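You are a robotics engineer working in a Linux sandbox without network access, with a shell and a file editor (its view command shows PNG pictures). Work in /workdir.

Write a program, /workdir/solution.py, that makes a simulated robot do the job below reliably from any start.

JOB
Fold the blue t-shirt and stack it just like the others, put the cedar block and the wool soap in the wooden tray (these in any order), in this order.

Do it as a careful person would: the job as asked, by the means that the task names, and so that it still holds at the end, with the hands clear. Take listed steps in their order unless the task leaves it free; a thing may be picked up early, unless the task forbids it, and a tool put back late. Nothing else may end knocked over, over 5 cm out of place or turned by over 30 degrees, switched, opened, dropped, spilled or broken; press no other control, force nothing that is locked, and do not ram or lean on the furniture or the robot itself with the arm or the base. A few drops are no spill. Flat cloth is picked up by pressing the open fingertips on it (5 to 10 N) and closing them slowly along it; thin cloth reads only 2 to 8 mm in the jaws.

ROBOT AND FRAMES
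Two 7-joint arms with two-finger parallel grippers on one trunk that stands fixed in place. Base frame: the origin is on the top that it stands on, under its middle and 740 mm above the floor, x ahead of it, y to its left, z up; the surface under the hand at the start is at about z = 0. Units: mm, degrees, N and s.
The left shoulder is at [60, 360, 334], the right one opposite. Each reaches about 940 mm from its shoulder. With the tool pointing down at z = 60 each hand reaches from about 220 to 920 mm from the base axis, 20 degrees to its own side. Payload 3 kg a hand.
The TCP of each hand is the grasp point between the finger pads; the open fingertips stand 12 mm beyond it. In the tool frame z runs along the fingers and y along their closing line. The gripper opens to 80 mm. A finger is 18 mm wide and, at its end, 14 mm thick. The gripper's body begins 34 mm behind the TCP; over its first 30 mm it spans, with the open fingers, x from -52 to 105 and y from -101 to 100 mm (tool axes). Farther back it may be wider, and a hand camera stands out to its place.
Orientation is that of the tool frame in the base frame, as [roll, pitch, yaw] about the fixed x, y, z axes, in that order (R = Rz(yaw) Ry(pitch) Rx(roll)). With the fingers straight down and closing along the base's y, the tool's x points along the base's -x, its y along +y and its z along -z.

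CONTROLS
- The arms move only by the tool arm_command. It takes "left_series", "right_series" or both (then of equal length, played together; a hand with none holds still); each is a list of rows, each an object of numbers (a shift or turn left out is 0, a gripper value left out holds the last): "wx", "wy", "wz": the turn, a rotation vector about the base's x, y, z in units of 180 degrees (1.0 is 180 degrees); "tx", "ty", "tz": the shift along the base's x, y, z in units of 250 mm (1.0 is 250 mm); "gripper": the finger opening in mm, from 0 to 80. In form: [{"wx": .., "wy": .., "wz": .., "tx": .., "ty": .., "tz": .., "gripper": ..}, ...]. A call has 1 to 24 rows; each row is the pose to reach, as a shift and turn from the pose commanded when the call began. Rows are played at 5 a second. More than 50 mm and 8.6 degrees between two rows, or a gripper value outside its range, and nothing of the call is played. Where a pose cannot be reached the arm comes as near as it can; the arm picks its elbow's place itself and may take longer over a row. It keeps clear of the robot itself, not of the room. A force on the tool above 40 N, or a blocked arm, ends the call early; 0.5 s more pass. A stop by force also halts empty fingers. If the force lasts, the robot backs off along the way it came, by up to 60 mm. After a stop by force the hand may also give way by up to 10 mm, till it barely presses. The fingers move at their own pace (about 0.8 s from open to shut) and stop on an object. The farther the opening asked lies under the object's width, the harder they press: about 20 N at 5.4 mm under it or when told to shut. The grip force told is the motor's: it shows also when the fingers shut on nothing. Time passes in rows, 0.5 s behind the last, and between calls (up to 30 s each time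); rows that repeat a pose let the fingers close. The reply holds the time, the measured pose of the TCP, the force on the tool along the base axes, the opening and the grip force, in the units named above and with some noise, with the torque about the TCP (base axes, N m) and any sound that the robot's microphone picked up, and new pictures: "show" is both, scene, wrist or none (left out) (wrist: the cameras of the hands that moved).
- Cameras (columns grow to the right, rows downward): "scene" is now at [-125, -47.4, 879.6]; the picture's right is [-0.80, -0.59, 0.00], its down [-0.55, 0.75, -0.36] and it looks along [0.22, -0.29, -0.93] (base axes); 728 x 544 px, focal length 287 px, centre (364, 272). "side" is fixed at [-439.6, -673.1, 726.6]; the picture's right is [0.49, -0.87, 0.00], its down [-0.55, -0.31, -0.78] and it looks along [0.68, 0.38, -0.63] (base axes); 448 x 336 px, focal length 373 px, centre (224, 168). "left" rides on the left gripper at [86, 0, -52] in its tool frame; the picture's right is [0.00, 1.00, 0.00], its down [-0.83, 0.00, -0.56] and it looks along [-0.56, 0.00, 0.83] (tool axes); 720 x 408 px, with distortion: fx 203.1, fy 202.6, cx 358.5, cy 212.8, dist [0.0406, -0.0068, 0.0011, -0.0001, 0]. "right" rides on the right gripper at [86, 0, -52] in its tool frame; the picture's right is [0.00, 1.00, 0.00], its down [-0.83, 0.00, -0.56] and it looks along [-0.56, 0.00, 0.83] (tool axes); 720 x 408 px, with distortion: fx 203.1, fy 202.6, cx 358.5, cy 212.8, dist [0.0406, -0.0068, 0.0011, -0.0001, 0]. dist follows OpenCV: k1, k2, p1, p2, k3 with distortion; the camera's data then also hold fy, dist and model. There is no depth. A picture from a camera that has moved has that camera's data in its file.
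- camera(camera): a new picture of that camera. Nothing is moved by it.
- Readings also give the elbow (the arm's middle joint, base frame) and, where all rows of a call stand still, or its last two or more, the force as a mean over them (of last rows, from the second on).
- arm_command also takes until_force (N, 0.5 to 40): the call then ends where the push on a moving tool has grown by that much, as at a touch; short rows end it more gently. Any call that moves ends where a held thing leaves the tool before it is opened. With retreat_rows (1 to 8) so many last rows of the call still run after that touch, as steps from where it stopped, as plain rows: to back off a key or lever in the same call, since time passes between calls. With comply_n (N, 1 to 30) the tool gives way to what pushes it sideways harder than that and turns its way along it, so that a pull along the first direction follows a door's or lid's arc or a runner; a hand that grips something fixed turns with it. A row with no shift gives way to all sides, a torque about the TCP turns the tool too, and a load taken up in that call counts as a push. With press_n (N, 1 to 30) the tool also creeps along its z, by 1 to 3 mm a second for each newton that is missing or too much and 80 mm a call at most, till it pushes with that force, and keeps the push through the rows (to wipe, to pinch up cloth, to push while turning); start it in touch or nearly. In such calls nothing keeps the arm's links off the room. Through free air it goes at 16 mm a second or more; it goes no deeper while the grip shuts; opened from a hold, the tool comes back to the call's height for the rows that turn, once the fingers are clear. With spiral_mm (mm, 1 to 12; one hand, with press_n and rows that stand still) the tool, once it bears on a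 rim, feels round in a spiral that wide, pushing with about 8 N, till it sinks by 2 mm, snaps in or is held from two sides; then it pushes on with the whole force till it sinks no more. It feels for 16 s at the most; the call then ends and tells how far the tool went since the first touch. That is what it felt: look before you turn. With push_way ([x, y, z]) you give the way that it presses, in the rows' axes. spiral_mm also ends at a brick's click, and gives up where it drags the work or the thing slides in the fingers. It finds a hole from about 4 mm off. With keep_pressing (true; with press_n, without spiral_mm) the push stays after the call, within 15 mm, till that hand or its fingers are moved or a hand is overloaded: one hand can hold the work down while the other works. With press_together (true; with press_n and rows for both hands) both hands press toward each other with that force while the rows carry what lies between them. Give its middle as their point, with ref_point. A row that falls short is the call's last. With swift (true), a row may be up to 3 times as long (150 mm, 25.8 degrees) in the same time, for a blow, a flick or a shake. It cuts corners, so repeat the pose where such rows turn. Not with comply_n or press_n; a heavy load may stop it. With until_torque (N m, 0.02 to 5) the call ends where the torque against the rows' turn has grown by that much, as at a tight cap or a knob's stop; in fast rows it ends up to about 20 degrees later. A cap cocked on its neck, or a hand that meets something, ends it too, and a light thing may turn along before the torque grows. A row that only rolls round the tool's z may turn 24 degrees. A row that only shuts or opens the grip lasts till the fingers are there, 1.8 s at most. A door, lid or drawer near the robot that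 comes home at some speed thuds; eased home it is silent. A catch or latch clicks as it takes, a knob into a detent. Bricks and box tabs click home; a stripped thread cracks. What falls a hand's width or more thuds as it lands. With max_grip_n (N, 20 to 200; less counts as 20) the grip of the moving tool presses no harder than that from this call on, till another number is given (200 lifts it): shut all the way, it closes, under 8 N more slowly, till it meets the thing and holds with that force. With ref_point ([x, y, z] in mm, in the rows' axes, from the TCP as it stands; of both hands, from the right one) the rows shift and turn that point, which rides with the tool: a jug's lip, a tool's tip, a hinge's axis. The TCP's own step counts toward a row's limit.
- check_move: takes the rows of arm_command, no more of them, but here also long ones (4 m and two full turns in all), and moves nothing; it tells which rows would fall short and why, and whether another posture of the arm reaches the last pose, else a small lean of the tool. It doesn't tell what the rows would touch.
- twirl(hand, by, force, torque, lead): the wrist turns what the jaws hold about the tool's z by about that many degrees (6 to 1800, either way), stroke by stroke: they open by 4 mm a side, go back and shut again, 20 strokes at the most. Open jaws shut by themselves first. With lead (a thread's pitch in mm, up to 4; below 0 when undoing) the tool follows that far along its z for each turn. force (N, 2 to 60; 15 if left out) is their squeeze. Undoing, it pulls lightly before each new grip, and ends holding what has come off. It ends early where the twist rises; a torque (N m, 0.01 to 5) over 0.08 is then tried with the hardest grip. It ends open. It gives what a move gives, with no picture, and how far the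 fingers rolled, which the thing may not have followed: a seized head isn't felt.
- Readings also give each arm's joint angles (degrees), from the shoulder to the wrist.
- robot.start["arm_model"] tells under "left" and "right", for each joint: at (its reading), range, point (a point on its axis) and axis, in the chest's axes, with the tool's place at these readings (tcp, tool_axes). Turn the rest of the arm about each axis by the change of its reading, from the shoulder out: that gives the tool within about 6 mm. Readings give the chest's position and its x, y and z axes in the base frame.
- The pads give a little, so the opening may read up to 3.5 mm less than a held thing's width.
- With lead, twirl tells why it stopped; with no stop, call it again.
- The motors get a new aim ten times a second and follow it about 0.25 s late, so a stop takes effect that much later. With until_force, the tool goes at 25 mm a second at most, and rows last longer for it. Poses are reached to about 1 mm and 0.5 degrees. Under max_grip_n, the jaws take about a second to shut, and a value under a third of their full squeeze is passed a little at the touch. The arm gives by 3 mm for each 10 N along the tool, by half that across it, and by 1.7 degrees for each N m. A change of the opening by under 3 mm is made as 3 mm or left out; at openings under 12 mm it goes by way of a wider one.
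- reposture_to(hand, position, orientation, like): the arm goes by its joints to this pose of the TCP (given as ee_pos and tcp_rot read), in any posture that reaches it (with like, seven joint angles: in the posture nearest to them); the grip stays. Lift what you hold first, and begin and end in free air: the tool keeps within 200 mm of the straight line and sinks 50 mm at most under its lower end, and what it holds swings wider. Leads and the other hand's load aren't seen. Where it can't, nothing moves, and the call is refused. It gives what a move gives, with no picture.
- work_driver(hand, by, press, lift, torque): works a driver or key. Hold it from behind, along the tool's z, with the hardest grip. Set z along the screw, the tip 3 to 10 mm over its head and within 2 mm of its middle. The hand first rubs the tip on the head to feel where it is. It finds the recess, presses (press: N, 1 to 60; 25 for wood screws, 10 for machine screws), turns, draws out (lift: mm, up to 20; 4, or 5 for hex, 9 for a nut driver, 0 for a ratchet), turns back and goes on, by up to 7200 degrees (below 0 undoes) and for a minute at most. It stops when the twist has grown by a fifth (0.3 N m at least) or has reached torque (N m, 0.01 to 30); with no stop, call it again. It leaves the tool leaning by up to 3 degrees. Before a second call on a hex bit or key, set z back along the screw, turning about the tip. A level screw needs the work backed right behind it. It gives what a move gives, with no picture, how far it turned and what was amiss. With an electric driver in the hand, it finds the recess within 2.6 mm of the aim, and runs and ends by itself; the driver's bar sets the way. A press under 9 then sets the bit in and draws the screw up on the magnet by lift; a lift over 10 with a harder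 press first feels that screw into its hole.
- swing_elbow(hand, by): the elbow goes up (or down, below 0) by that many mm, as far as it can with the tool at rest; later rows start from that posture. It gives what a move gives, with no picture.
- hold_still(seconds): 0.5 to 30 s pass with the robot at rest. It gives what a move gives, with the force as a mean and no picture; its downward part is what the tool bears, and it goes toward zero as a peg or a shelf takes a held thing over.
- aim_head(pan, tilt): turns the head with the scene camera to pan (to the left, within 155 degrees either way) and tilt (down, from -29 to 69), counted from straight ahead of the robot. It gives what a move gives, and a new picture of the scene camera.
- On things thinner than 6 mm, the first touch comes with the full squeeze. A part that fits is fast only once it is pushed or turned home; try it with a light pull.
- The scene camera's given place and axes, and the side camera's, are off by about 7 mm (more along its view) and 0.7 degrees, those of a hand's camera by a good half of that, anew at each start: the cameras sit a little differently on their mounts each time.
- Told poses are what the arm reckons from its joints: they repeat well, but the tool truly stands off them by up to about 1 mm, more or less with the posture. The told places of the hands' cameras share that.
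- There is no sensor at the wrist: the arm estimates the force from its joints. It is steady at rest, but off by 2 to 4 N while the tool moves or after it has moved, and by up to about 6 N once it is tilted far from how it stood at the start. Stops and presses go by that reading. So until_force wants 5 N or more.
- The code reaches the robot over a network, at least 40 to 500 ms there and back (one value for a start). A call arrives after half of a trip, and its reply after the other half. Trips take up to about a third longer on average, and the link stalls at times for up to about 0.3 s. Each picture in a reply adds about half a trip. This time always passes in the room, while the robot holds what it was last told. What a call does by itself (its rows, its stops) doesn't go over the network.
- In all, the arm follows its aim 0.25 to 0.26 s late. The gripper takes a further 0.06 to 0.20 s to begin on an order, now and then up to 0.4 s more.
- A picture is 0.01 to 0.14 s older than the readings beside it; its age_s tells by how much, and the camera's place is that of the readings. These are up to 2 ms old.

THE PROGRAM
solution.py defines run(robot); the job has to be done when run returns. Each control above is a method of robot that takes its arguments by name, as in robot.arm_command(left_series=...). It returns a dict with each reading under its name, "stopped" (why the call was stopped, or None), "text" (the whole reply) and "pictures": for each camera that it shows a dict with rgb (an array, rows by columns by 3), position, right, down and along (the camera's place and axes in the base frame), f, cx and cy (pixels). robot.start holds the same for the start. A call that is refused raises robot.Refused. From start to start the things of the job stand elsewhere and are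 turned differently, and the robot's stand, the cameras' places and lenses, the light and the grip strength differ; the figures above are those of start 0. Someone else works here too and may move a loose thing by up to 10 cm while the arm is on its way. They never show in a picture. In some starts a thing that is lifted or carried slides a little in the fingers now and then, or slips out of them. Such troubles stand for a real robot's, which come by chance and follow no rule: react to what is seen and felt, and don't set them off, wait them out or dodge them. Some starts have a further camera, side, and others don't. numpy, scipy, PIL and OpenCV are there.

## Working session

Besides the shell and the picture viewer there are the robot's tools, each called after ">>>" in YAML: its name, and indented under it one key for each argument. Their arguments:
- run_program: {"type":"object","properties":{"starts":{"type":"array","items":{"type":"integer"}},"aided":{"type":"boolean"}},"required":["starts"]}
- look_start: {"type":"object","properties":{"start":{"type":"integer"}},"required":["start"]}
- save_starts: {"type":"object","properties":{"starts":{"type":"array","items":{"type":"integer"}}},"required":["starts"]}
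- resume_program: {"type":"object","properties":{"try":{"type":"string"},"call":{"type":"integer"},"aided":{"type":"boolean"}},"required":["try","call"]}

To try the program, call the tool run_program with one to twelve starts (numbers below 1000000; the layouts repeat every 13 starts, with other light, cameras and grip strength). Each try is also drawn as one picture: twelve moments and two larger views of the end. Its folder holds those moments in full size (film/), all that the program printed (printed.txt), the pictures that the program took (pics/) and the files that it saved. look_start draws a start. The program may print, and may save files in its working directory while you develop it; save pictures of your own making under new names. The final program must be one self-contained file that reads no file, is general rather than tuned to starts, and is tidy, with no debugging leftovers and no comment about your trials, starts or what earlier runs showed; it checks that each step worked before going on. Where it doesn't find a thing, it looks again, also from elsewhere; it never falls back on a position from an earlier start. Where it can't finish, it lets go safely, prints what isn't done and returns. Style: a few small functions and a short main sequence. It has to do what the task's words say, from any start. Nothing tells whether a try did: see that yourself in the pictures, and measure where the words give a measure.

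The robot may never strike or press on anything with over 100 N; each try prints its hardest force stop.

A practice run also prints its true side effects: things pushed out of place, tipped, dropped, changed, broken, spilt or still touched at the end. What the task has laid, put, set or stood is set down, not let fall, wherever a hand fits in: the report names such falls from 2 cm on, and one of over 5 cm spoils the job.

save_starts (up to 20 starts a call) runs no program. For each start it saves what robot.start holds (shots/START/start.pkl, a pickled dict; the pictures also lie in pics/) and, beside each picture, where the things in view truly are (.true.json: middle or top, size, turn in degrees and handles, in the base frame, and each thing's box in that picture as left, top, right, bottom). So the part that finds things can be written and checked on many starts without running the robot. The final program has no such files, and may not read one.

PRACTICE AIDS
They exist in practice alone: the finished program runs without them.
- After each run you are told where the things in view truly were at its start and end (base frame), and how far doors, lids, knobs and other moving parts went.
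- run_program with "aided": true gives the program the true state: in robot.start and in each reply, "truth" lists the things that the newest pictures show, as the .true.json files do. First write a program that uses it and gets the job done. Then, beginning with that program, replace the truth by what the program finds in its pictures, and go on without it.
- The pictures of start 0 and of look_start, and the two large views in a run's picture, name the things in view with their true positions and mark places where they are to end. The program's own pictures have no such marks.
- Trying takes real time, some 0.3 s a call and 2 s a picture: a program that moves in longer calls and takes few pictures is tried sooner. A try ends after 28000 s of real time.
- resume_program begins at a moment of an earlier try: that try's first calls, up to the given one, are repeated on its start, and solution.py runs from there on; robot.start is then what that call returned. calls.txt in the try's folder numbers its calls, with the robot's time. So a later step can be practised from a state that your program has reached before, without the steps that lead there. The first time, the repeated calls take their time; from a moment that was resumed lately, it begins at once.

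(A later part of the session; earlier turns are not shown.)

View /workdir/pics/t.png

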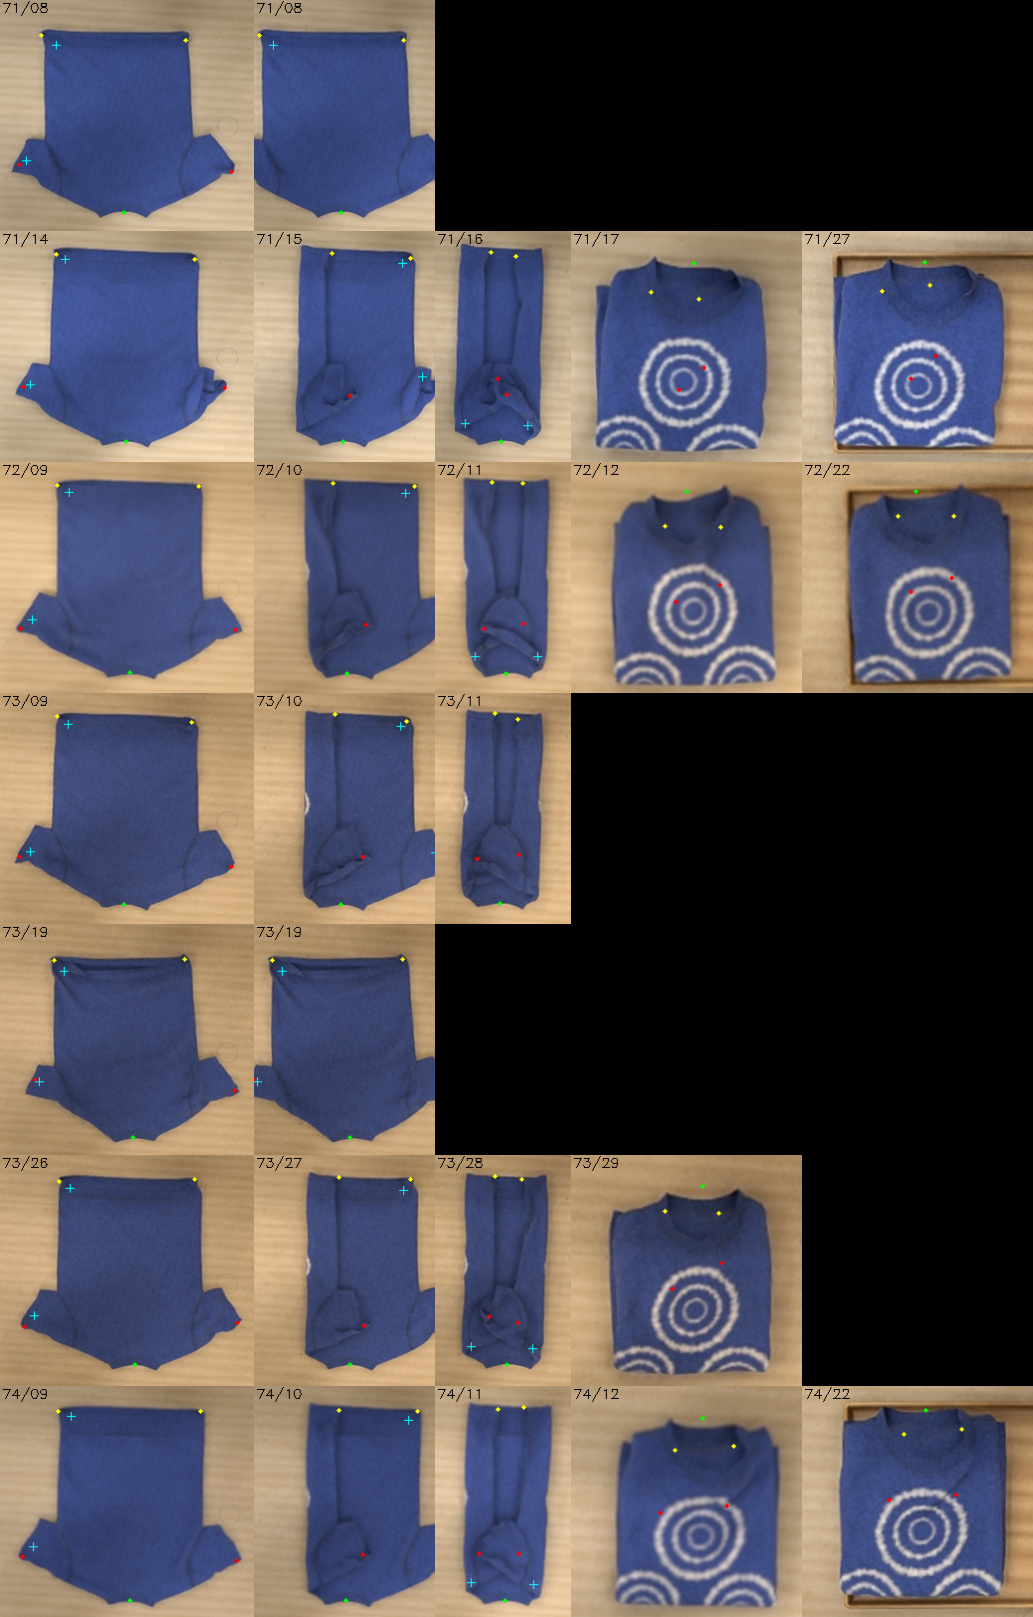

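```bash
cd /workdir && wc -l src/*.py && cat src/a_core.py
```

```text
  320 src/a_core.py
  203 src/b_unfold.py
  130 src/c_fold.py
  114 src/d_tray.py
   97 src/e_things.py
   42 src/f_main.py
    3 src/x_all.py
   14 src/x_gather.py
    7 src/x_half.py
   33 src/x_kin.py
   24 src/x_sleeve.py
   45 src/x_try1.py
   75 src/z_debug.py
 1107 total
"""Folds the blue t-shirt, stacks it on the pile, then puts the block and the soap in the tray."""
import contextlib
import math

import cv2
import numpy as np
from scipy.spatial.transform import Rotation

HANDS = ("left", "right")
SIDE = {"left": 1, "right": -1}
TABLE = (-50, 740, -830, 560)       # x and y limits of the table top
BASES = {"left": (60, 360), "right": (60, -360)}
X_MAX = 643                         # farthest TCP at which the gripper's body clears the back wall
PINCH_Z = 14                        # TCP height at which the fingertips press on flat cloth


class Trouble(Exception):
    """A step did not work."""


# ---------------------------------------------------------------- geometry

def length(vector):
    return np.linalg.norm(vector, axis=-1)


def unit(vector):
    return np.asarray(vector, float) / max(length(vector), 1e-9)


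def heading(vector):
    return math.degrees(math.atan2(vector[1], vector[0]))


def toward(degrees):
    return np.array([math.cos(math.radians(degrees)), math.sin(math.radians(degrees))])


def across(vector):
    return np.array([-vector[1], vector[0]])


def nearest_turn(yaw, wanted, period=180):
    return wanted + (yaw - wanted + period / 2) % period - period / 2


def down(yaw=0.0, lean=0.0, roll=0.0):
    """Fingers down, closing across `yaw`; they lean toward `yaw`, and roll to its left."""
    return Rotation.from_euler("ZXY", [yaw, roll, 180 - lean], degrees=True)


def reaches(hand, spots):
    far = length(np.asarray(spots) - BASES[hand])
    x, y = np.moveaxis(spots, -1, 0)
    return (far > 275) & (far < 790) & (x > 140) & (x < X_MAX + 25) & (np.abs(y) < 650)


class Frame:
    """A place and a direction on the table."""

    def __init__(self, centre, yaw):
        self.centre, self.yaw = np.asarray(centre, float), yaw
        self.axes = np.array([toward(yaw), toward(yaw + 90)])

    def world(self, points):
        return self.centre + np.asarray(points, float) @ self.axes

    def local(self, points):
        return (points - self.centre) @ self.axes.T


# ---------------------------------------------------------------- arms

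class Arms:
    """Moves the hands through poses given in the base frame."""

    def __init__(self, robot):
        self.robot = robot
        self.reading = robot.start
        self.aim = {hand: self.pose(hand) for hand in HANDS}

    def call(self, control, **arguments):
        try:
            return getattr(self.robot, control)(**arguments)
        except self.robot.Refused as refusal:
            raise Trouble(str(refusal))

    def pose(self, hand):
        turn = Rotation.from_euler("xyz", self.reading[hand + "_tcp_rot"], degrees=True)
        return np.array(self.reading[hand + "_ee_pos"], float), turn

    def at(self, hand):
        return self.aim[hand][0].copy()

    def width(self, hand):
        return self.reading[hand + "_grip_width"]

    def row(self, hand, place, turn, grip):
        shift = (np.asarray(place, float) - self.aim[hand][0]) / 250
        spin = (turn * self.aim[hand][1].inv()).as_rotvec() / math.pi
        row = dict(zip(("tx", "ty", "tz", "wx", "wy", "wz"), map(float, [*shift, *spin])))
        return row if grip is None else dict(row, gripper=float(grip))

    def play(self, paths, **options):
        """Plays equally long lists of (place, turn, grip); tells whether they ran to their end."""
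        for first in range(0, len(next(iter(paths.values()))), 24):
            parts = {hand: path[first:first + 24] for hand, path in paths.items()}
            series = {hand + "_series": [self.row(hand, *pose) for pose in part]
                      for hand, part in parts.items()}
            self.reading = self.call("arm_command", **series, **options)
            arrived = not self.reading["stopped"]
            for hand, part in parts.items():
                place, turn = self.pose(hand)
                arrived &= bool(length(place - part[-1][0]) < 10 and (turn * part[-1][1].inv()).magnitude() < 0.08)
            for hand, part in parts.items():
                self.aim[hand] = (np.array(part[-1][0], float), part[-1][1]) if arrived else self.pose(hand)
            if not arrived:
                return False
        return True

    def move(self, ways, step=45, **options):
        """Goes straight from waypoint to waypoint; each is (place[, turn[, grip]])."""
        paths = {hand: [] for hand in ways}
        now = {hand: self.aim[hand] for hand in ways}
        for goals in zip(*ways.values()):
            legs = {}
            for hand, goal in zip(ways, goals):
                place, turn, grip = (*goal, None, None)[:3]
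                turn = now[hand][1] if turn is None else turn
                legs[hand] = (np.asarray(place, float) - now[hand][0],
                              (turn * now[hand][1].inv()).as_rotvec(), grip)
            count = max(max(length(shift) / step, length(spin) / 0.14) for shift, spin, _ in legs.values())
            count = max(1, math.ceil(count))
            for hand, (shift, spin, grip) in legs.items():
                place, turn = now[hand]
                paths[hand] += [(place + shift * part, Rotation.from_rotvec(spin * part) * turn, grip)
                                for part in np.arange(1, count + 1) / count]
                now[hand] = paths[hand][-1][:2]
        return self.play(paths, **options)

    def go(self, ways, step=45, **options):
        if not self.move(ways, step, **options):
            raise Trouble("a move was cut short: %s" % (self.reading["stopped"] or "out of reach"))

    def grip(self, hands, opening):
        self.move({hand: [(self.at(hand), None, opening)] for hand in hands})

    def travel(self, hand, place, turn):
        """Goes by the joints to a pose in free air, and arrives with the elbow up and away from the other arm."""
        bearing, yaw = heading(np.subtract(place[:2], BASES[hand])), heading(turn.apply([-1, 0, 0]))
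        swing = np.interp(SIDE[hand] * place[1], (120, 300), (28, 0))
        like = [-SIDE[hand] * bearing - swing, 0, swing, 140, 0, 45, SIDE[hand] * (yaw - bearing)]
        self.reading = self.call("reposture_to", hand=hand, position=[float(value) for value in place], like=like,
                                 orientation=turn.as_euler("xyz", degrees=True).tolist())
        self.aim[hand] = self.pose(hand)

    def park(self, *hands):
        """Raises the hands and brings each to its own side."""
        rises = {}
        for hand in hands:
            x, y, z = self.at(hand)
            x = max(x, BASES[hand][0] + math.sqrt(max(320 ** 2 - (y - BASES[hand][1]) ** 2, 0)))
            if z < 150:
                rises[hand] = [([x, y, z + 10],), ([x, y, 160],)]
        if rises:
            self.move(rises)
        for hand in hands:
            home = np.array([430, 480 * SIDE[hand], 300])
            if self.at(hand)[1] * SIDE[hand] > 560 or abs(self.reading[hand + "_joint angles"][2]) > 85:
                self.move({hand: [(home,)]})
            elif length(self.at(hand) - home) < 5:
                continue
            self.travel(hand, home, down())

    def clear(self):
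        """Lowers whatever the hands hold, lets it go and parks them."""
        ways = {hand: [([*self.at(hand)[:2], 60],)] for hand in HANDS
                if 0.6 < self.width(hand) < 12 and self.at(hand)[2] > 70}
        if ways:
            self.move(ways, step=30)
        self.move({hand: [(self.at(hand), None, min(self.width(hand) + 20, 80))] for hand in HANDS})
        self.park(*HANDS)

    def look(self, hand, place, lean):
        """A picture from the hand's camera, which looks straight down at a lean of -34."""
        if self.width(hand) < 75:
            self.grip([hand], 80)
        self.travel(hand, place, down(0, lean))
        return self.call("camera", camera=hand)["pictures"][hand]


# ---------------------------------------------------------------- seeing

def project(picture, points):
    offset = points - picture["position"]
    depth = np.maximum(offset @ picture["along"], 1e-3)
    x, y = offset @ picture["right"] / depth, offset @ picture["down"] / depth
    k1, k2, p1, p2, k3 = picture.get("dist", [0] * 5)
    r2 = np.minimum(x * x + y * y, 6)
    scale = 1 + k1 * r2 + k2 * r2 ** 2 + k3 * r2 ** 3
    u = x * scale + 2 * p1 * x * y + p2 * (r2 + 2 * x * x)
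    v = y * scale + p1 * (r2 + 2 * y * y) + 2 * p2 * x * y
    return u * picture["f"] + picture["cx"], v * picture.get("fy", picture["f"]) + picture["cy"]


def disc(radius):
    return cv2.getStructuringElement(cv2.MORPH_ELLIPSE, (2 * int(radius) + 1,) * 2)


def around(centre, reach):
    return centre[0] - reach, centre[0] + reach, centre[1] - reach, centre[1] + reach


def sample(picture, area, z, cell):
    """The points of a grid on the level plane at height z, and the picture's colours there."""
    x, y = np.meshgrid(np.arange(area[0], area[1], cell), np.arange(area[2], area[3], cell), indexing="ij")
    u, v = project(picture, np.dstack([x, y, np.full_like(x, z)]))
    smooth = cv2.GaussianBlur(picture["rgb"].astype(np.float32), (0, 0), 0.7)
    return np.dstack([x, y]), cv2.remap(smooth, u.astype(np.float32), v.astype(np.float32), cv2.INTER_LINEAR)


def table_colour(picture):
    xy, rgb = sample(picture, TABLE, 0, 8.0)
    red, green, blue = np.moveaxis(rgb, 2, 0)
    near = length(xy - picture["position"][:2]) < picture["position"][2] + 80
    wood = near & (red > 1.25 * blue) & (green > 1.1 * blue) & (red > 60)
    if wood.sum() < 50:
        raise Trouble("the table is not in sight")
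    return np.median(rgb[wood], axis=0)


class View:
    """A picture laid onto the level plane at height z, its colours relative to the table's."""

    def __init__(self, picture, z, area=TABLE, cell=2.0):
        self.cell, self.origin = cell, np.array([area[0], area[2]], float)
        self.xy, rgb = sample(picture, area, z, cell)
        self.red, self.green, self.blue = np.moveaxis(rgb / table_colour(picture) + 0.02, 2, 0)

    def pixels(self, points):
        return np.round((np.asarray(points) - self.origin) / self.cell)[..., ::-1].astype(np.int32)

    def draw(self, *outlines):
        mask = np.zeros(self.red.shape, np.uint8)
        for outline in outlines:
            cv2.fillPoly(mask, [self.pixels(outline)], 1)
        return mask > 0

    def patch(self, mask, least):
        """The outline of the largest patch in the mask, or None if that is under `least` mm2."""
        contours, _ = cv2.findContours(mask.astype(np.uint8), cv2.RETR_EXTERNAL, cv2.CHAIN_APPROX_NONE)
        largest = max(contours, key=cv2.contourArea, default=None)
        if largest is None or cv2.contourArea(largest) * self.cell ** 2 < least:
            return None
        return largest[:, 0, ::-1] * self.cell + self.origin

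    def match(self, weight, size, depth, margin, yaws):
        """The rectangle in which `weight`, to `depth` from its edge, most exceeds that in a margin round it."""
        reach = math.ceil((length(size) / 2 + margin) / self.cell)
        grid = np.dstack(np.mgrid[-reach:reach + 1, -reach:reach + 1]) * self.cell
        centres = self.xy[reach:-reach, reach:-reach].reshape(-1, 2)
        found = []
        for yaw in yaws:
            beyond = (np.abs(Frame((0, 0), yaw).local(grid)) - np.array(size) / 2).max(axis=2)
            inner, outer = (np.clip(np.minimum(beyond - low, high - beyond) / self.cell + 0.5, 0, 1)
                            for low, high in ((-depth, 0), (0, margin)))
            kernel = inner / inner.sum() - outer / outer.sum()
            response = cv2.matchTemplate(weight.astype(np.float32), kernel.astype(np.float32), cv2.TM_CCORR)
            found.append((response.max(), Frame(centres[response.argmax()], yaw)))
        return max(found, key=lambda pair: pair[0])

    def is_blue(self):
        return (self.blue > 1.6 * self.green) & (self.blue > 2 * self.red) & (self.green > 0.95 * self.red)

    def is_cloth(self):
        return self.blue > 1.6 * self.red

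    def is_white(self):
        return (self.blue > 1.27 * self.red) & (self.green > 0.75) & (self.green < 1.6 * self.red)

    def is_cedar(self):
        return np.clip((0.87 - self.green / self.red) / 0.14, 0, 1) * (self.blue < 0.8 * self.red) * (self.red > 0.2)

    def is_soap(self):
        """Bluer than the table, and no part of anything broad."""
        pale = ((self.blue > 1.12 * self.red) & (self.blue > 0.3)).astype(np.uint8)
        pale = cv2.morphologyEx(pale, cv2.MORPH_CLOSE, disc(3 / self.cell))
        return pale > cv2.dilate(cv2.erode(pale, disc(28 / self.cell)), disc(36 / self.cell))

    def dark_lines(self):
        """How much darker than its surroundings the wood is."""
        wood = 1 - cv2.dilate(self.is_cloth().astype(np.float32), disc(4 / self.cell))
        shade, blur = np.log(self.red), lambda image: cv2.GaussianBlur(image, (0, 0), 8 / self.cell)
        return np.clip(blur(shade * wood) / (blur(wood) + 1e-6) - shade, -0.1, 0.1) * wood

    def with_print(self, cloth):
        """The cloth together with the white print on it."""
        cloth = cv2.morphologyEx(cloth.astype(np.uint8), cv2.MORPH_OPEN, disc(1))
        closed = cv2.morphologyEx(cloth, cv2.MORPH_CLOSE, disc(16 / self.cell)) > 0
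        return (cloth > 0) | closed & (self.blue > 1.27 * self.red)


class Shirt:
    """A shirt as seen from above."""

    def __init__(self, view, outline):
        self.view, self.outline = view, outline
        self.mask = view.draw(outline)
        self.points = view.xy[self.mask]
        self.centre = self.points.mean(axis=0)
        inner = cv2.erode(self.mask.astype(np.uint8), disc(6 / view.cell)) > 0
        self.printed = view.xy[inner & view.is_white()]
        self.print_area = len(self.printed) * view.cell ** 2

    def farthest_from(self, point):
        return self.outline[np.argmax(length(self.outline - point))]

    def inside(self, tip, radius=42):
        """A spot to pinch, a little way in from a tip of the outline."""
        return self.points[length(self.points - tip) < radius].mean(axis=0)
```

```bash
cd /workdir && cat src/b_unfold.py
```

```text
def see_shirt(arms, first=(510, 0, 420), z=5):
    """Finds the blue shirt with the left hand's camera."""
    arms.park("right", "left")
    for place in (first, (330, 0, 450), (450, 250, 450), (450, -200, 450)):
        view = View(arms.look("left", place, -22), z)
        outline = view.patch(view.with_print(view.is_blue()), 8000)
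        if outline is not None:
            arms.park("left")
            return Shirt(view, outline)
    raise Trouble("the blue shirt is not in sight")


# ---------------------------------------------------------------- holding cloth

def holding(arms, hands):
    return all(arms.width(hand) > 0.6 for hand in hands)


def abreast(middle, span, z, yaw=0, roll=0):
    """Poses of both hands side by side across `yaw`, their cameras outward."""
    return {hand: ([*Frame(middle, yaw).world((0, SIDE[hand] * span / 2)), z],
                   down(yaw - 90 * SIDE[hand], 0, roll * SIDE[hand])) for hand in HANDS}


def together(*stages):
    return {hand: [stage[hand] for stage in stages] for hand in HANDS}


def pinch(arms, spots, opening=46, heights=(PINCH_Z,)):
    """Presses the open fingertips on the cloth and shuts them; spots: hand -> (xy, turn)."""
    arms.go({hand: [([*xy, heights[0] + 110], turn, opening), ([*xy, heights[0] + 35],)]
             for hand, (xy, turn) in spots.items()})
    for z in heights:
        arms.move({hand: [([*xy, z], None, opening)] * 2 for hand, (xy, _) in spots.items()}, step=14)
        arms.grip(spots, 0)
        if holding(arms, spots):
            return
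        arms.move({hand: [(arms.at(hand) + [0, 0, 10], None, opening)] * 4 for hand in spots})
    raise Trouble("the fingers shut on nothing")


def scoop(arms, spots, z=PINCH_Z - 0.5, opening=42):
    """One finger pins the cloth, the other sweeps its edge in; spots: hand -> (xy, turn, outward)."""
    def pose(hand, gap, rise=0):
        xy, turn, outward = spots[hand]
        x, y = xy + outward * ((gap + 3) / 2 - deeper)
        return [min(x, X_MAX), y, z - deeper / 6 + rise], turn, gap

    for deeper in (0, 7, 14):
        for hand in () if deeper else spots:
            arms.travel(hand, *pose(hand, opening, 120)[:2])
        arms.go({hand: [pose(hand, opening + deeper, 35)] * 2 for hand in spots})
        arms.move({hand: [pose(hand, opening + deeper)] * 2 for hand in spots}, step=14)
        arms.play({hand: [pose(hand, gap) for gap in np.linspace(opening + deeper, 0, 7)[1:]] for hand in spots})
        spots = {hand: spot for hand, spot in spots.items() if not holding(arms, [hand])}
        if not spots:
            return
    raise Trouble("the fingers missed the cloth's edge")


def let_go(arms, ways, sweep=30, opening=18):
    """Opens a little and draws each hand off along its way, which lays the pinched edge flat."""
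    steps = ((3, 0, 10), (8, 0, opening - 4), (sweep, 0, opening - 4), (sweep, 34, opening - 4))
    arms.move({hand: [(np.minimum(arms.at(hand) + [*(way * far), up], [X_MAX, np.inf, np.inf]), None,
                       min(arms.width(hand) + gap, 80)) for far, up, gap in steps]
               for hand, way in ways.items()}, step=20)


def check_hold(arms, hands=HANDS):
    if not holding(arms, hands):
        raise Trouble("the shirt slipped out")


# ---------------------------------------------------------------- opening the shirt out

# Half of a t-shirt's outline as (across, up from the hem): hem, armpit, sleeve, shoulder, collar.
HALF_SHIRT = np.array([(0, 0), (160, 0), (160, 262), (196, 258), (238, 340), (140, 398), (48, 445), (0, 432)], float)
SHIRT = np.vstack([HALF_SHIRT, HALF_SHIRT[-2:0:-1] * (-1, 1)])


def trail(arms, hand, side):
    """Hangs the shirt from the hand and draws it out across the table; gives where the held spot ends."""
    x, y, z = arms.at(hand)
    arms.go({hand: [([max(x, 260), y, max(z, 260)],), ([420, -110 * side, 560], down())]})
    low = 12 + 4 * min(arms.width(hand), 12)
    arms.go({hand: [([420, -110 * side, 480],), ([420, 240 * side, 60 + low],), ([420, 280 * side, low],)]})
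    check_hold(arms, [hand])
    let_go(arms, {hand: np.array([0, side])})
    return [np.array([420, 300 * side])]


def drag_out(arms, hand, spot, yaw, side, **how):
    pinch(arms, {hand: (spot, down(nearest_turn(yaw, -30 * SIDE[hand])))}, **how)
    return trail(arms, hand, side)


def spread(arms, spots, widest, drop):
    """Lifts the shirt by two spots, pulls it taut and lays it down away from the robot; gives where they end."""
    right, left = sorted(spots, key=lambda spot: spot[1])
    middle, span, yaw = (left + right) / 2, length(left - right), heading(left - right) - 90
    pinch(arms, {hand: (place[:2], turn) for hand, (place, turn) in abreast(middle, span, 0, yaw).items()})
    top, span = drop + 50, min(span - 15, widest - 40)
    arms.move(together(abreast(middle, span, 120, yaw), abreast((400, 0), span, top)))
    if holding(arms, HANDS) and not arms.move(together(abreast((400, 0), widest, top)), until_force=6):
        widest = length(arms.at("left") - arms.at("right")) - 14
    for hand, other in (HANDS, HANDS[::-1]):
        if holding(arms, [hand]) and not holding(arms, [other]):
            arms.park(other)
            return trail(arms, hand, SIDE[hand])
    start = (625 - drop, 0)
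    arms.go(together(abreast((400, 0), widest, top), abreast(start, widest, top), abreast(start, widest, top)))
    check_hold(arms)
    arms.go(together(abreast(start, widest, drop), abreast((555, 0), widest, 65), abreast((600, 0), widest, 20)),
            step=35)
    let_go(arms, dict.fromkeys(HANDS, np.array([1, 0])))
    return [np.array([620, side * widest / 2]) for side in (1, -1)]


def fold_fit(shirt, held):
    """Finds by which two points a t-shirt that lies like this was held, and where its outline then is."""
    middle, span = np.mean(held, axis=0), length(held[0] - held[1])
    ring = np.vstack([SHIRT, SHIRT[:1]])
    along = np.r_[0, np.cumsum(length(np.diff(ring, axis=0)))]
    stops = np.union1d(along[:-1], np.arange(0, along[-1], 35))
    holds = np.c_[np.interp(stops, along, ring[:, 0]), np.interp(stops, along, ring[:, 1])]
    behind = shirt.view.xy[..., 0] < middle[0] + 10
    best = (0, None, None)
    for a in holds[holds[:, 0] >= 0]:
        for b in holds[np.abs(length(holds - a) - span - 20) < 65]:
            for sign in (1, -1):
                flat = (SHIRT - (a + b) / 2) @ np.c_[across(unit(b - a)), unit(b - a) * sign]
                mask = shirt.view.draw(middle + flat, middle + flat * (-1, 1)) & behind
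                score = (mask & shirt.mask).sum() / (mask | shirt.mask).sum()
                if score > best[0]:
                    best = (score, middle + np.c_[-np.abs(flat[:, 0]), flat[:, 1]], np.array([a, b]))
    return best


def spot_near(shirt, guess, outward):
    """A spot to pinch at the tip of the outline that lies near `guess` and points outward."""
    offset = shirt.outline - guess
    return shirt.inside(shirt.outline[np.argmax(offset @ unit(outward) - length(offset) ** 2 / 160)])


def free_tip(shirt, start):
    """A tip of the outline that is pointed, within reach and far from `start`."""
    tips = shirt.outline[::2]
    bulk = np.array([(length(shirt.points[::4] - tip) < 60).sum() for tip in tips]) * 4 * shirt.view.cell ** 2
    near = reaches("left", tips) | reaches("right", tips)
    return tips[np.argmax(length(tips - start) - bulk / 40 + 1000 * near)]


def can_spread(spots):
    right, left = sorted(spots, key=lambda spot: spot[1])
    return length(left - right) > 240 and left[1] - right[1] > 120 and reaches("left", left) and reaches("right", right)


def pull_further(arms, shirt, held):
    """One pull toward the shirt lying flat: by a diagonal, by the sleeves, then by the hem."""
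    score, outline, holds = fold_fit(shirt, held) if len(held) == 2 else (0, None, None)
    if score > 0.7:
        sleeves = [spot_near(shirt, outline[tip], outline[tip] - outline[pit]) for tip, pit in ((4, 2), (10, 12))]
        hem = [spot_near(shirt, outline[tip], unit(outline[tip] - outline[0]) + unit(outline[tip] - outline[pit]))
               for tip, pit in ((1, 2), (13, 12))]
        by_sleeves, by_hem = holds[:, 1].min() > 200, holds[:, 1].max() < 90
        if (by_sleeves or by_hem) and by_sleeves != (shirt.print_area > 3000):
            return drag_out(arms, "left", max(sleeves, key=lambda spot: spot[1]), 0, -1)
        if (by_sleeves or by_hem) and can_spread(hem):
            return spread(arms, hem, length(hem[0] - hem[1]) + 28, 435)
        if can_spread(sleeves):
            return spread(arms, sleeves, 462, 330)
    tip = free_tip(shirt, held[0] if len(held) == 1 else shirt.centre)
    ends = [tip, shirt.farthest_from(tip)]
    spots = [shirt.inside(end) for end in ends]
    if len(held) == 1 and length(ends[0] - ends[1]) > 440 and can_spread(spots):
        return spread(arms, spots, 482, 330)
    hand = max(HANDS, key=lambda hand: (reaches(hand, tip), SIDE[hand] * (tip - shirt.centre)[1]))
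    return drag_out(arms, hand, spots[0], heading(tip - spots[0]), SIDE[hand])


def loosen(arms, shirt):
    """Takes the top layer of a heap, so that the rest falls open."""
    shirt = see_shirt(arms, (min(shirt.centre[0] + 80, 500), max(shirt.centre[1], -200), 330), 30)
    hand = "left" if reaches("left", shirt.centre) else "right"
    return drag_out(arms, hand, shirt.centre, -60 * SIDE[hand], SIDE[hand], opening=70, heights=(72, 45, 16))


def open_out(arms):
    """Gets the shirt to lie flat and face down, its hem away from the robot."""
    shirt, held = see_shirt(arms, (380, -40, 420)), []
    for _ in range(24):
        try:
            heaped = not held and length(shirt.outline - shirt.centre).max() < 170
            held = loosen(arms, shirt) if heaped else pull_further(arms, shirt, held)
        except Trouble:
            arms.clear()
            held = []
        shirt = see_shirt(arms)
        if len(held) == 2 and Layout(shirt).is_flat():
            return shirt
    raise Trouble("the shirt could not be laid flat")
```

```bash
cd /workdir && cat src/c_fold.py
```

```text
# ---------------------------------------------------------------- folding

FOLDED_WIDTH = 180
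END_SPAN, END_HOLD = 138, 44        # how far apart the hands take the end of the band, and how far in
HEM_X, COLLAR_BEYOND = 609, 54      # where the hem lies for the last fold, and how far past it the collar goes


class Layout:
    """A shirt that lies lengthwise ahead of the robot; its frame is at the middle of the far end."""

    def __init__(self, shirt, stretch=(40, 200)):
        self.shirt, self.frame = shirt, Frame(shirt.centre, 0)
        for _ in range(3):
            u, v = self.frame.local(shirt.points).T
            end = np.median([u[np.abs(v - across_) < 5].max(initial=0) for across_ in range(-60, 61, 10)])
            rows = end - np.arange(*stretch, 10)
            bands = [v[np.abs(u - row) < 5] for row in rows]
            edges = np.array([(band.min(), band.max()) if band.size else (0, 0) for band in bands])
            slope, middle = np.polyfit(rows - end, edges.mean(axis=1), 1)
            self.frame = Frame(self.frame.world((end, middle)), self.frame.yaw + math.degrees(math.atan(slope)))
        self.widths = edges[:, 1] - edges[:, 0]
        self.outline = self.frame.local(shirt.outline)
        self.length = -self.outline[:, 0].min()

    def sleeve(self, side):
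        """The outermost point beside the chest."""
        upper = self.outline[self.outline[:, 0] < -0.5 * self.length]
        return upper[np.argmax(upper @ (-0.3, side))]

    def is_pleated(self, side):
        """Whether the shoulder on this side falls away more steeply than a flat one does."""
        return self.outline[np.abs(self.outline[:, 1] * side - 150) < 3, 0].min(initial=0) + self.length > 56

    def is_even(self, shortest, longest):
        """Whether it is a straight band of a folded shirt's width, with nothing sticking out."""
        return (shortest < self.length < longest and np.abs(self.widths - FOLDED_WIDTH - 3).max() < 17
                and np.abs(self.outline[:, 1]).max() < np.median(self.widths) / 2 + 12)

    def shows_chest(self):
        """Whether the print lies on top and in the middle."""
        return self.shirt.print_area > 2500 and abs(self.frame.local(self.shirt.printed)[:, 1].mean()) < 18

    def is_flat(self):
        return (self.shirt.print_area < 600 and self.length > 385 and abs(self.frame.yaw) < 15
                and 290 < self.widths.min() and self.widths.max() < 345)


def arc(start, end, count, steepness):
    """Points on an arch from start to end."""
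    rise = steepness * length(np.subtract(end, start)[:2])
    return [start + np.subtract(end, start) * (1 - math.cos(angle)) / 2 + [0, 0, rise * math.sin(angle)]
            for angle in np.linspace(0, math.pi, count + 1)[1:]]


def fold_over(arms, ends, z, count, steepness):
    """Carries what the hands hold over an arch to these places."""
    paths = {hand: [(place, arms.aim[hand][1], None) for place in arc(arms.at(hand), [*end, z], count, steepness)]
             for hand, end in ends.items()}
    if not arms.play(paths):
        raise Trouble("a fold was cut short")
    check_hold(arms, ends)


def draw_sleeve(arms, flat, hand):
    """Draws a sleeve out from under the body by its upper corner."""
    frame, mirror = flat.frame, np.array([1, SIDE[hand]])
    tip = flat.sleeve(SIDE[hand]) * mirror
    pad = np.array([tip[0] + 8, max(tip[1] - 22, 150)])
    scoop(arms, {hand: (frame.world(pad * mirror), down(frame.yaw), frame.axes[1] * SIDE[hand])}, opening=36)
    goal = frame.world(np.array([113 - flat.length, 226]) * mirror)
    arms.go({hand: [(arms.at(hand) + [0, 0, 14],), ([*goal, 30],), ([*goal, 17],)]}, step=12)
    let_go(arms, {hand: frame.axes[1] * SIDE[hand]}, sweep=20)


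def fold_side(arms, shirt, flat, near):
    """Folds one side in: its own hand takes the sleeve, the other the corner of the hem."""
    side, far = SIDE[near], HANDS[near == "left"]
    frame, mirror = flat.frame, np.array([1, side])
    outline = frame.local(shirt.outline) * mirror
    upper = outline[outline[:, 0] < -flat.length / 2]
    row = upper[np.argmax(upper @ (-0.3, 1)), 0] + 20
    pads = {hand: np.array([u, outline[np.abs(outline[:, 0] - u) < 6, 1].max() - 24])
            for hand, u in ((near, row), (far, -22))}
    outward = frame.axes[1] * side
    scoop(arms, {hand: (frame.world(pad * mirror), down(frame.yaw), outward) for hand, pad in pads.items()})
    fold_over(arms, {hand: frame.world((u, FOLDED_WIDTH + 7 - v) * mirror) for hand, (u, v) in pads.items()}, 24, 14, 0.4)
    let_go(arms, dict.fromkeys(HANDS, -outward), opening=26)
    arms.park(far, near)


def take_end(arms, frame, u, outward, z):
    """Takes one end of a folded band with both hands; the inner fingers stand at u."""
    scoop(arms, {hand: (place[:2], turn, frame.axes[0] * outward) for hand, (place, turn)
                 in abreast(frame.world((u, 0)), END_SPAN, 0, frame.yaw).items()}, z, END_HOLD + 2)


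def fold_in_half(arms, band):
    """Draws the band in by its shoulders, to leave room at the wall, and lays them over onto the hem."""
    take_end(arms, band.frame, END_HOLD - band.length, -1, 15)
    frame = Frame(band.frame.world((min(HEM_X - band.frame.centre[0], 0), 0)), band.frame.yaw)
    arms.go(together(abreast(frame.world((END_HOLD - band.length, 0)), END_SPAN, 24, frame.yaw)), step=12)
    landing = abreast(frame.world((COLLAR_BEYOND - END_HOLD, 0)), END_SPAN, 0, frame.yaw)
    fold_over(arms, {hand: place[:2] for hand, (place, _) in landing.items()}, 36, 18, 0.26)
    let_go(arms, dict.fromkeys(HANDS, frame.axes[0]), opening=26)


def see_packet(arms):
    return Layout(see_shirt(arms, (530, 0, 300), 20), (45, 180))


def fold(arms):
    """Leaves the shirt folded on the table, chest up, the collar away from the robot."""
    shirt = open_out(arms)
    for hand in HANDS:
        if Layout(shirt).is_pleated(SIDE[hand]):
            draw_sleeve(arms, Layout(shirt), hand)
            shirt = see_shirt(arms)
    flat = Layout(shirt)
    for hand in HANDS:
        fold_side(arms, shirt, flat, hand)
        shirt = see_shirt(arms)
    band = Layout(shirt, (40, 360))
    if not band.is_even(385, 460):
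        raise Trouble("the sides are not folded in evenly")
    fold_in_half(arms, band)
    packet = see_packet(arms)
    if not (packet.is_even(190, 240) and packet.shows_chest()):
        raise Trouble("the shirt is not folded neatly")
```

```bash
cd /workdir && cat src/d_tray.py src/e_things.py src/f_main.py
```

```text
# ---------------------------------------------------------------- the tray and the pile

TRAY_INSIDE = np.array([258, 288])
TRAY_RIM, TRAY_FLOOR, PILE_TOP = 22, 6, 48
TRAY_LANE = 286                     # x at which the tray passes between the right arm's base and the shirt
TRAY_Y_MIN, HAND_Y_MIN = -630, -720  # how near to the side wall the tray is set, and the hand on it goes


def see_tray(arms, near):
    """Finds the tray by the cloth in it and by its rim; gives its frame and the picture."""
    for shift in ((60, 0), (100, 60), (160, 260), (300, 60)):
        arms.park("right")
        picture = arms.look("right", [*np.clip(np.add(near, shift), (0, -630), (500, 60)), 330], -26)
        view = View(picture, PILE_TOP, around(near, 175 + length(shift)))
        cloth = view.with_print(view.is_cloth())
        outline = view.patch(cloth & ~view.is_blue(), 20000)
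        outline = view.patch(cloth, 20000) if outline is None else outline
        if outline is None:
            continue
        view = View(picture, TRAY_RIM, around(outline.mean(axis=0), 265))
        lines = view.dark_lines()
        score, tray = max((view.match(lines, TRAY_INSIDE * scale, 5, 5, range(-15, 16))
                           for scale in np.arange(0.94, 1.04, 0.015)), key=lambda pair: pair[0])
        if score > 0.04:
            return tray, picture
    raise Trouble("the tray is not in sight")


def slide_tray(arms, tray, way):
    """Takes the tray by its far wall, beside the pile, and slides it through the frames of the way."""
    wall = TRAY_INSIDE[0] / 2 + 3
    hold = (wall, max(-92, *(HAND_Y_MIN - frame.world((wall, 0))[1] for frame in (tray, *way))))

    def pose(frame, z=TRAY_RIM + 2):
        return [*frame.world(hold), z], down(frame.yaw + 90)

    arms.travel("right", *pose(tray, 200))
    arms.go({"right": [(*pose(tray, 55), 30)]})
    if arms.move({"right": [pose(tray)]}, step=12, until_force=10):
        arms.grip(["right"], 0)
        if 1 < arms.width("right") < 10:
            arms.move({"right": [pose(stop) for stop in way]}, step=14)
    arms.grip(["right"], 24)
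    arms.move({"right": [([*arms.at("right")[:2], 180],)]})


def move_tray(arms, tray, goal):
    """Slides the tray along its lane till it is seen to stand at the goal."""
    for _ in range(4):
        lane = [(TRAY_LANE, np.clip(y, TRAY_Y_MIN, -170)) for y in (tray.centre[1], goal[1])]
        stops = [*lane, goal] if length(tray.centre - goal) > 110 else [goal]
        slide_tray(arms, tray, [Frame(stop, 0) for stop in stops])
        tray, picture = see_tray(arms, arms.at("right")[:2] + (-130, 90))
        if length(tray.centre - goal) < 11:
            return tray, picture
    raise Trouble("the tray could not be slid to its place")


def extent(picture, tray, z, kind):
    """The least and the greatest coordinates of the cloth of this kind in the tray."""
    view = View(picture, z, around(tray.centre, 172), 1.5)
    outline = view.patch(view.with_print(kind(view)), 15000)
    if outline is None:
        raise Trouble("no shirt lies in the tray")
    return np.percentile(tray.local(outline), (1.5, 98.5), axis=0)


def draw_onto(arms, packet, pile):
    """Draws the folded shirt by its fold up onto the pile, whose frame is at its middle."""
    start = Frame(packet.frame.world((-packet.length, 0)), packet.frame.yaw)
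    take_end(arms, start, 30, -1, 18)
    end = 41 - (packet.length + 8) / 2
    stages = [abreast(pile.world((u, 0)), END_SPAN, PILE_TOP + z, pile.yaw, roll)
              for u, z, roll in ((120, 60, 0), (20, 60, -5), (end + 26, 45, -12), (end, 26, -12))]
    arms.go(together(abreast(start.world((15, 0)), END_SPAN, 75, start.yaw), *stages), step=15)
    check_hold(arms)
    let_go(arms, dict.fromkeys(HANDS, -pile.axes[0]), opening=34)
    arms.park("left", "right")


def stack(arms, tray, picture):
    """Stacks the folded shirt that lies behind the tray; tells whether its edges meet the pile's."""
    try:
        pile = extent(picture, tray, PILE_TOP - 8, View.is_cloth)
        draw_onto(arms, see_packet(arms), Frame(tray.world(pile.mean(axis=0)), tray.yaw))
        tray, picture = see_tray(arms, tray.centre)
        return np.abs(extent(picture, tray, PILE_TOP + 20, View.is_blue) - pile).max() < 18
    except Trouble:
        arms.clear()
        return False


def lift_off(arms, tray):
    """Hangs the shirt from the left hand, clear of the tray."""
    spot = see_shirt(arms, (380, 0, 420), PILE_TOP).centre
    floor = PILE_TOP * (np.abs(tray.local(spot)) < TRAY_INSIDE / 2 + 25).all()
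    pinch(arms, {"left": (spot, down(-50))}, 70, (floor + 30, floor + PINCH_Z))
    arms.go({"left": [([max(spot[0], 280), spot[1], 380],), ([430, 330, 560], down())]})


def stack_in_tray(arms, home):
    """Slides the tray up to the folded shirt, stacks the shirt, and slides the tray back."""
    packet = see_packet(arms)
    x, y = packet.frame.world((-packet.length, 0))
    tray, picture = move_tray(arms, see_tray(arms, home)[0], (min(x - 175, TRAY_LANE), np.clip(y, -10, 10) - 36))
    try:
        if stack(arms, tray, picture):
            return True
        lift_off(arms, tray)
        return False
    finally:
        move_tray(arms, see_tray(arms, tray.centre)[0], home)


# ---------------------------------------------------------------- the block and the soap

THINGS = {"cedar block": (np.array([50, 30]), View.is_cedar), "wool soap": (np.array([56, 36]), View.is_soap)}
LEAST_SCORE = {"cedar block": 0.5, "wool soap": 0.66}
THING_TOP, THING_HOLD = 20, 20
ASIDE = {"cedar block": (590, -600), "wool soap": (590, -700)}


def things_in(picture, near, floor=0):
    view = View(picture, floor + THING_TOP - 2, around(near, 230), 1.5)
    found = {name: view.match(kind(view), size, 20, 8, np.arange(0, 180, 5)) for name, (size, kind) in THINGS.items()}
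    return {name: frame for name, (score, frame) in found.items() if score > LEAST_SCORE[name]}


def see_things(arms, name, near):
    """Finds the named thing, then looks at it from close above; gives all that this look shows."""
    for place in (near, (400, -480), (550, -650), (400, -300), (330, -660)):
        arms.park("right")
        for z in (260, 130, 130):
            found = things_in(arms.look("right", [place[0], max(place[1], -700), z], -14), place)
            if name not in found:
                break
            if z == 130 and length(found[name].centre - place) < 20:
                return found
            place = found[name].centre
    raise Trouble("the %s is not in sight" % name)


def pick(arms, name, near, least_lean=7):
    """Takes the thing by its ends, or by its sides where the other one is in the way."""
    for _ in range(3):
        found = see_things(arms, name, near)
        thing, size = found.pop(name), THINGS[name][0]
        tips = thing.world([(size[0] / 2 + 18, 0), (-size[0] / 2 - 18, 0)])
        axis = int(any((np.abs(frame.local(tips)) < THINGS[other][0] / 2 + 14).all(axis=1).any()
                       for other, frame in found.items()))
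        lean = np.interp(length(thing.centre - BASES["right"]), (200, 320), (-30, -least_lean))
        turn = down(nearest_turn(thing.yaw + 90 - 90 * axis, -20), lean)
        near, opening = thing.centre, min(size[axis] + 26, 80)
        arms.go({"right": [([*near, 130], turn, opening), ([*near, 100],)]})
        if arms.move({"right": [([*near, THING_HOLD],)]}, step=12, until_force=10):
            arms.grip(["right"], 0)
            if abs(arms.width("right") - size[axis] + 1) < 6:
                return lean
        arms.grip(["right"], opening)
        arms.go({"right": [([*near, 130],)]})
    raise Trouble("the %s could not be taken" % name)


def carry(arms, way, turn, floor):
    """Carries the held thing low along the way and sets it down; tells whether it got there."""
    width, z = arms.width("right"), THING_HOLD + TRAY_RIM + 9
    arrived = arms.move({"right": [([*arms.at("right")[:2], z],), *(([*stop, z], turn) for stop in way)]}, step=25)
    held = arms.width("right") > width - 5
    if held:
        arms.move({"right": [([*arms.at("right")[:2], floor + THING_HOLD],)]}, step=10, until_force=7)
    arms.grip(["right"], min(width + 16, 80))
    arms.move({"right": [([*arms.at("right")[:2], 150],)]})
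    return arrived and held


def set_aside(arms, name):
    """Takes the thing out of the tray's way."""
    near = (380, -470)
    for _ in range(5):
        lean = pick(arms, name, near)
        if carry(arms, [ASIDE[name]], down(0, lean), 0):
            return
        near = arms.at("right")[:2]
    raise Trouble("the %s could not be moved" % name)


def see_in_tray(arms, home):
    """Gives the tray's frame, and where in it the things lie that are inside."""
    tray, _ = see_tray(arms, home)
    found = things_in(arms.look("right", [*tray.world((70, -50)), 220], -14), tray.centre, TRAY_FLOOR)
    places = {name: tray.local(frame.centre) for name, frame in found.items()}
    return tray, {name: place for name, place in places.items() if (np.abs(place) < TRAY_INSIDE / 2 - 10).all()}


def put_in_tray(arms, name, home):
    """Sets the thing down on the free strip beside the pile."""
    near = ASIDE[name]
    tray, inside = see_in_tray(arms, home)
    for _ in range(5):
        taken = next(iter(inside.values()), (45, 0))[0]
        along = np.clip(taken - math.copysign(90, taken), -76, 76)
        lean = pick(arms, name, near, 10)
        way = [tray.world(stop) for stop in ((350, 0), (250, -103), (along, -103))]
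        carry(arms, way, down(tray.yaw - 90, lean), TRAY_FLOOR)
        near = np.maximum(arms.at("right")[:2], (300, -700))
        tray, inside = see_in_tray(arms, home)
        if name in inside:
            return
    raise Trouble("the %s is not in the tray" % name)


# ---------------------------------------------------------------- the job

def fold_well(arms):
    for _ in range(5):
        try:
            return fold(arms)
        except Trouble:
            arms.clear()
    raise Trouble("the shirt could not be folded neatly")


def fold_and_stack(arms):
    """Gives the place where the tray then stands."""
    fold_well(arms)
    for name in THINGS:
        set_aside(arms, name)
    x, y = see_tray(arms, (150, -620))[0].centre
    home = np.array([x, y + np.clip(TRAY_Y_MIN - y, -15, 36)])
    for _ in range(3):
        if stack_in_tray(arms, home):
            return home
        arms.park("right")
        trail(arms, "left", 1)
        fold_well(arms)
    raise Trouble("the shirt does not lie squarely on the pile")


def run(robot):
    arms = Arms(robot)
    to_do = ["fold and stack the blue t-shirt", *("put the %s in the tray" % name for name in THINGS)]
    try:
        home = fold_and_stack(arms)
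        to_do.pop(0)
        for name in THINGS:
            put_in_tray(arms, name, home)
            to_do.pop(0)
    except Trouble as trouble:
        print("Not done, because %s: %s." % (trouble, "; ".join(to_do)))
    with contextlib.suppress(Trouble):
        arms.clear()
```

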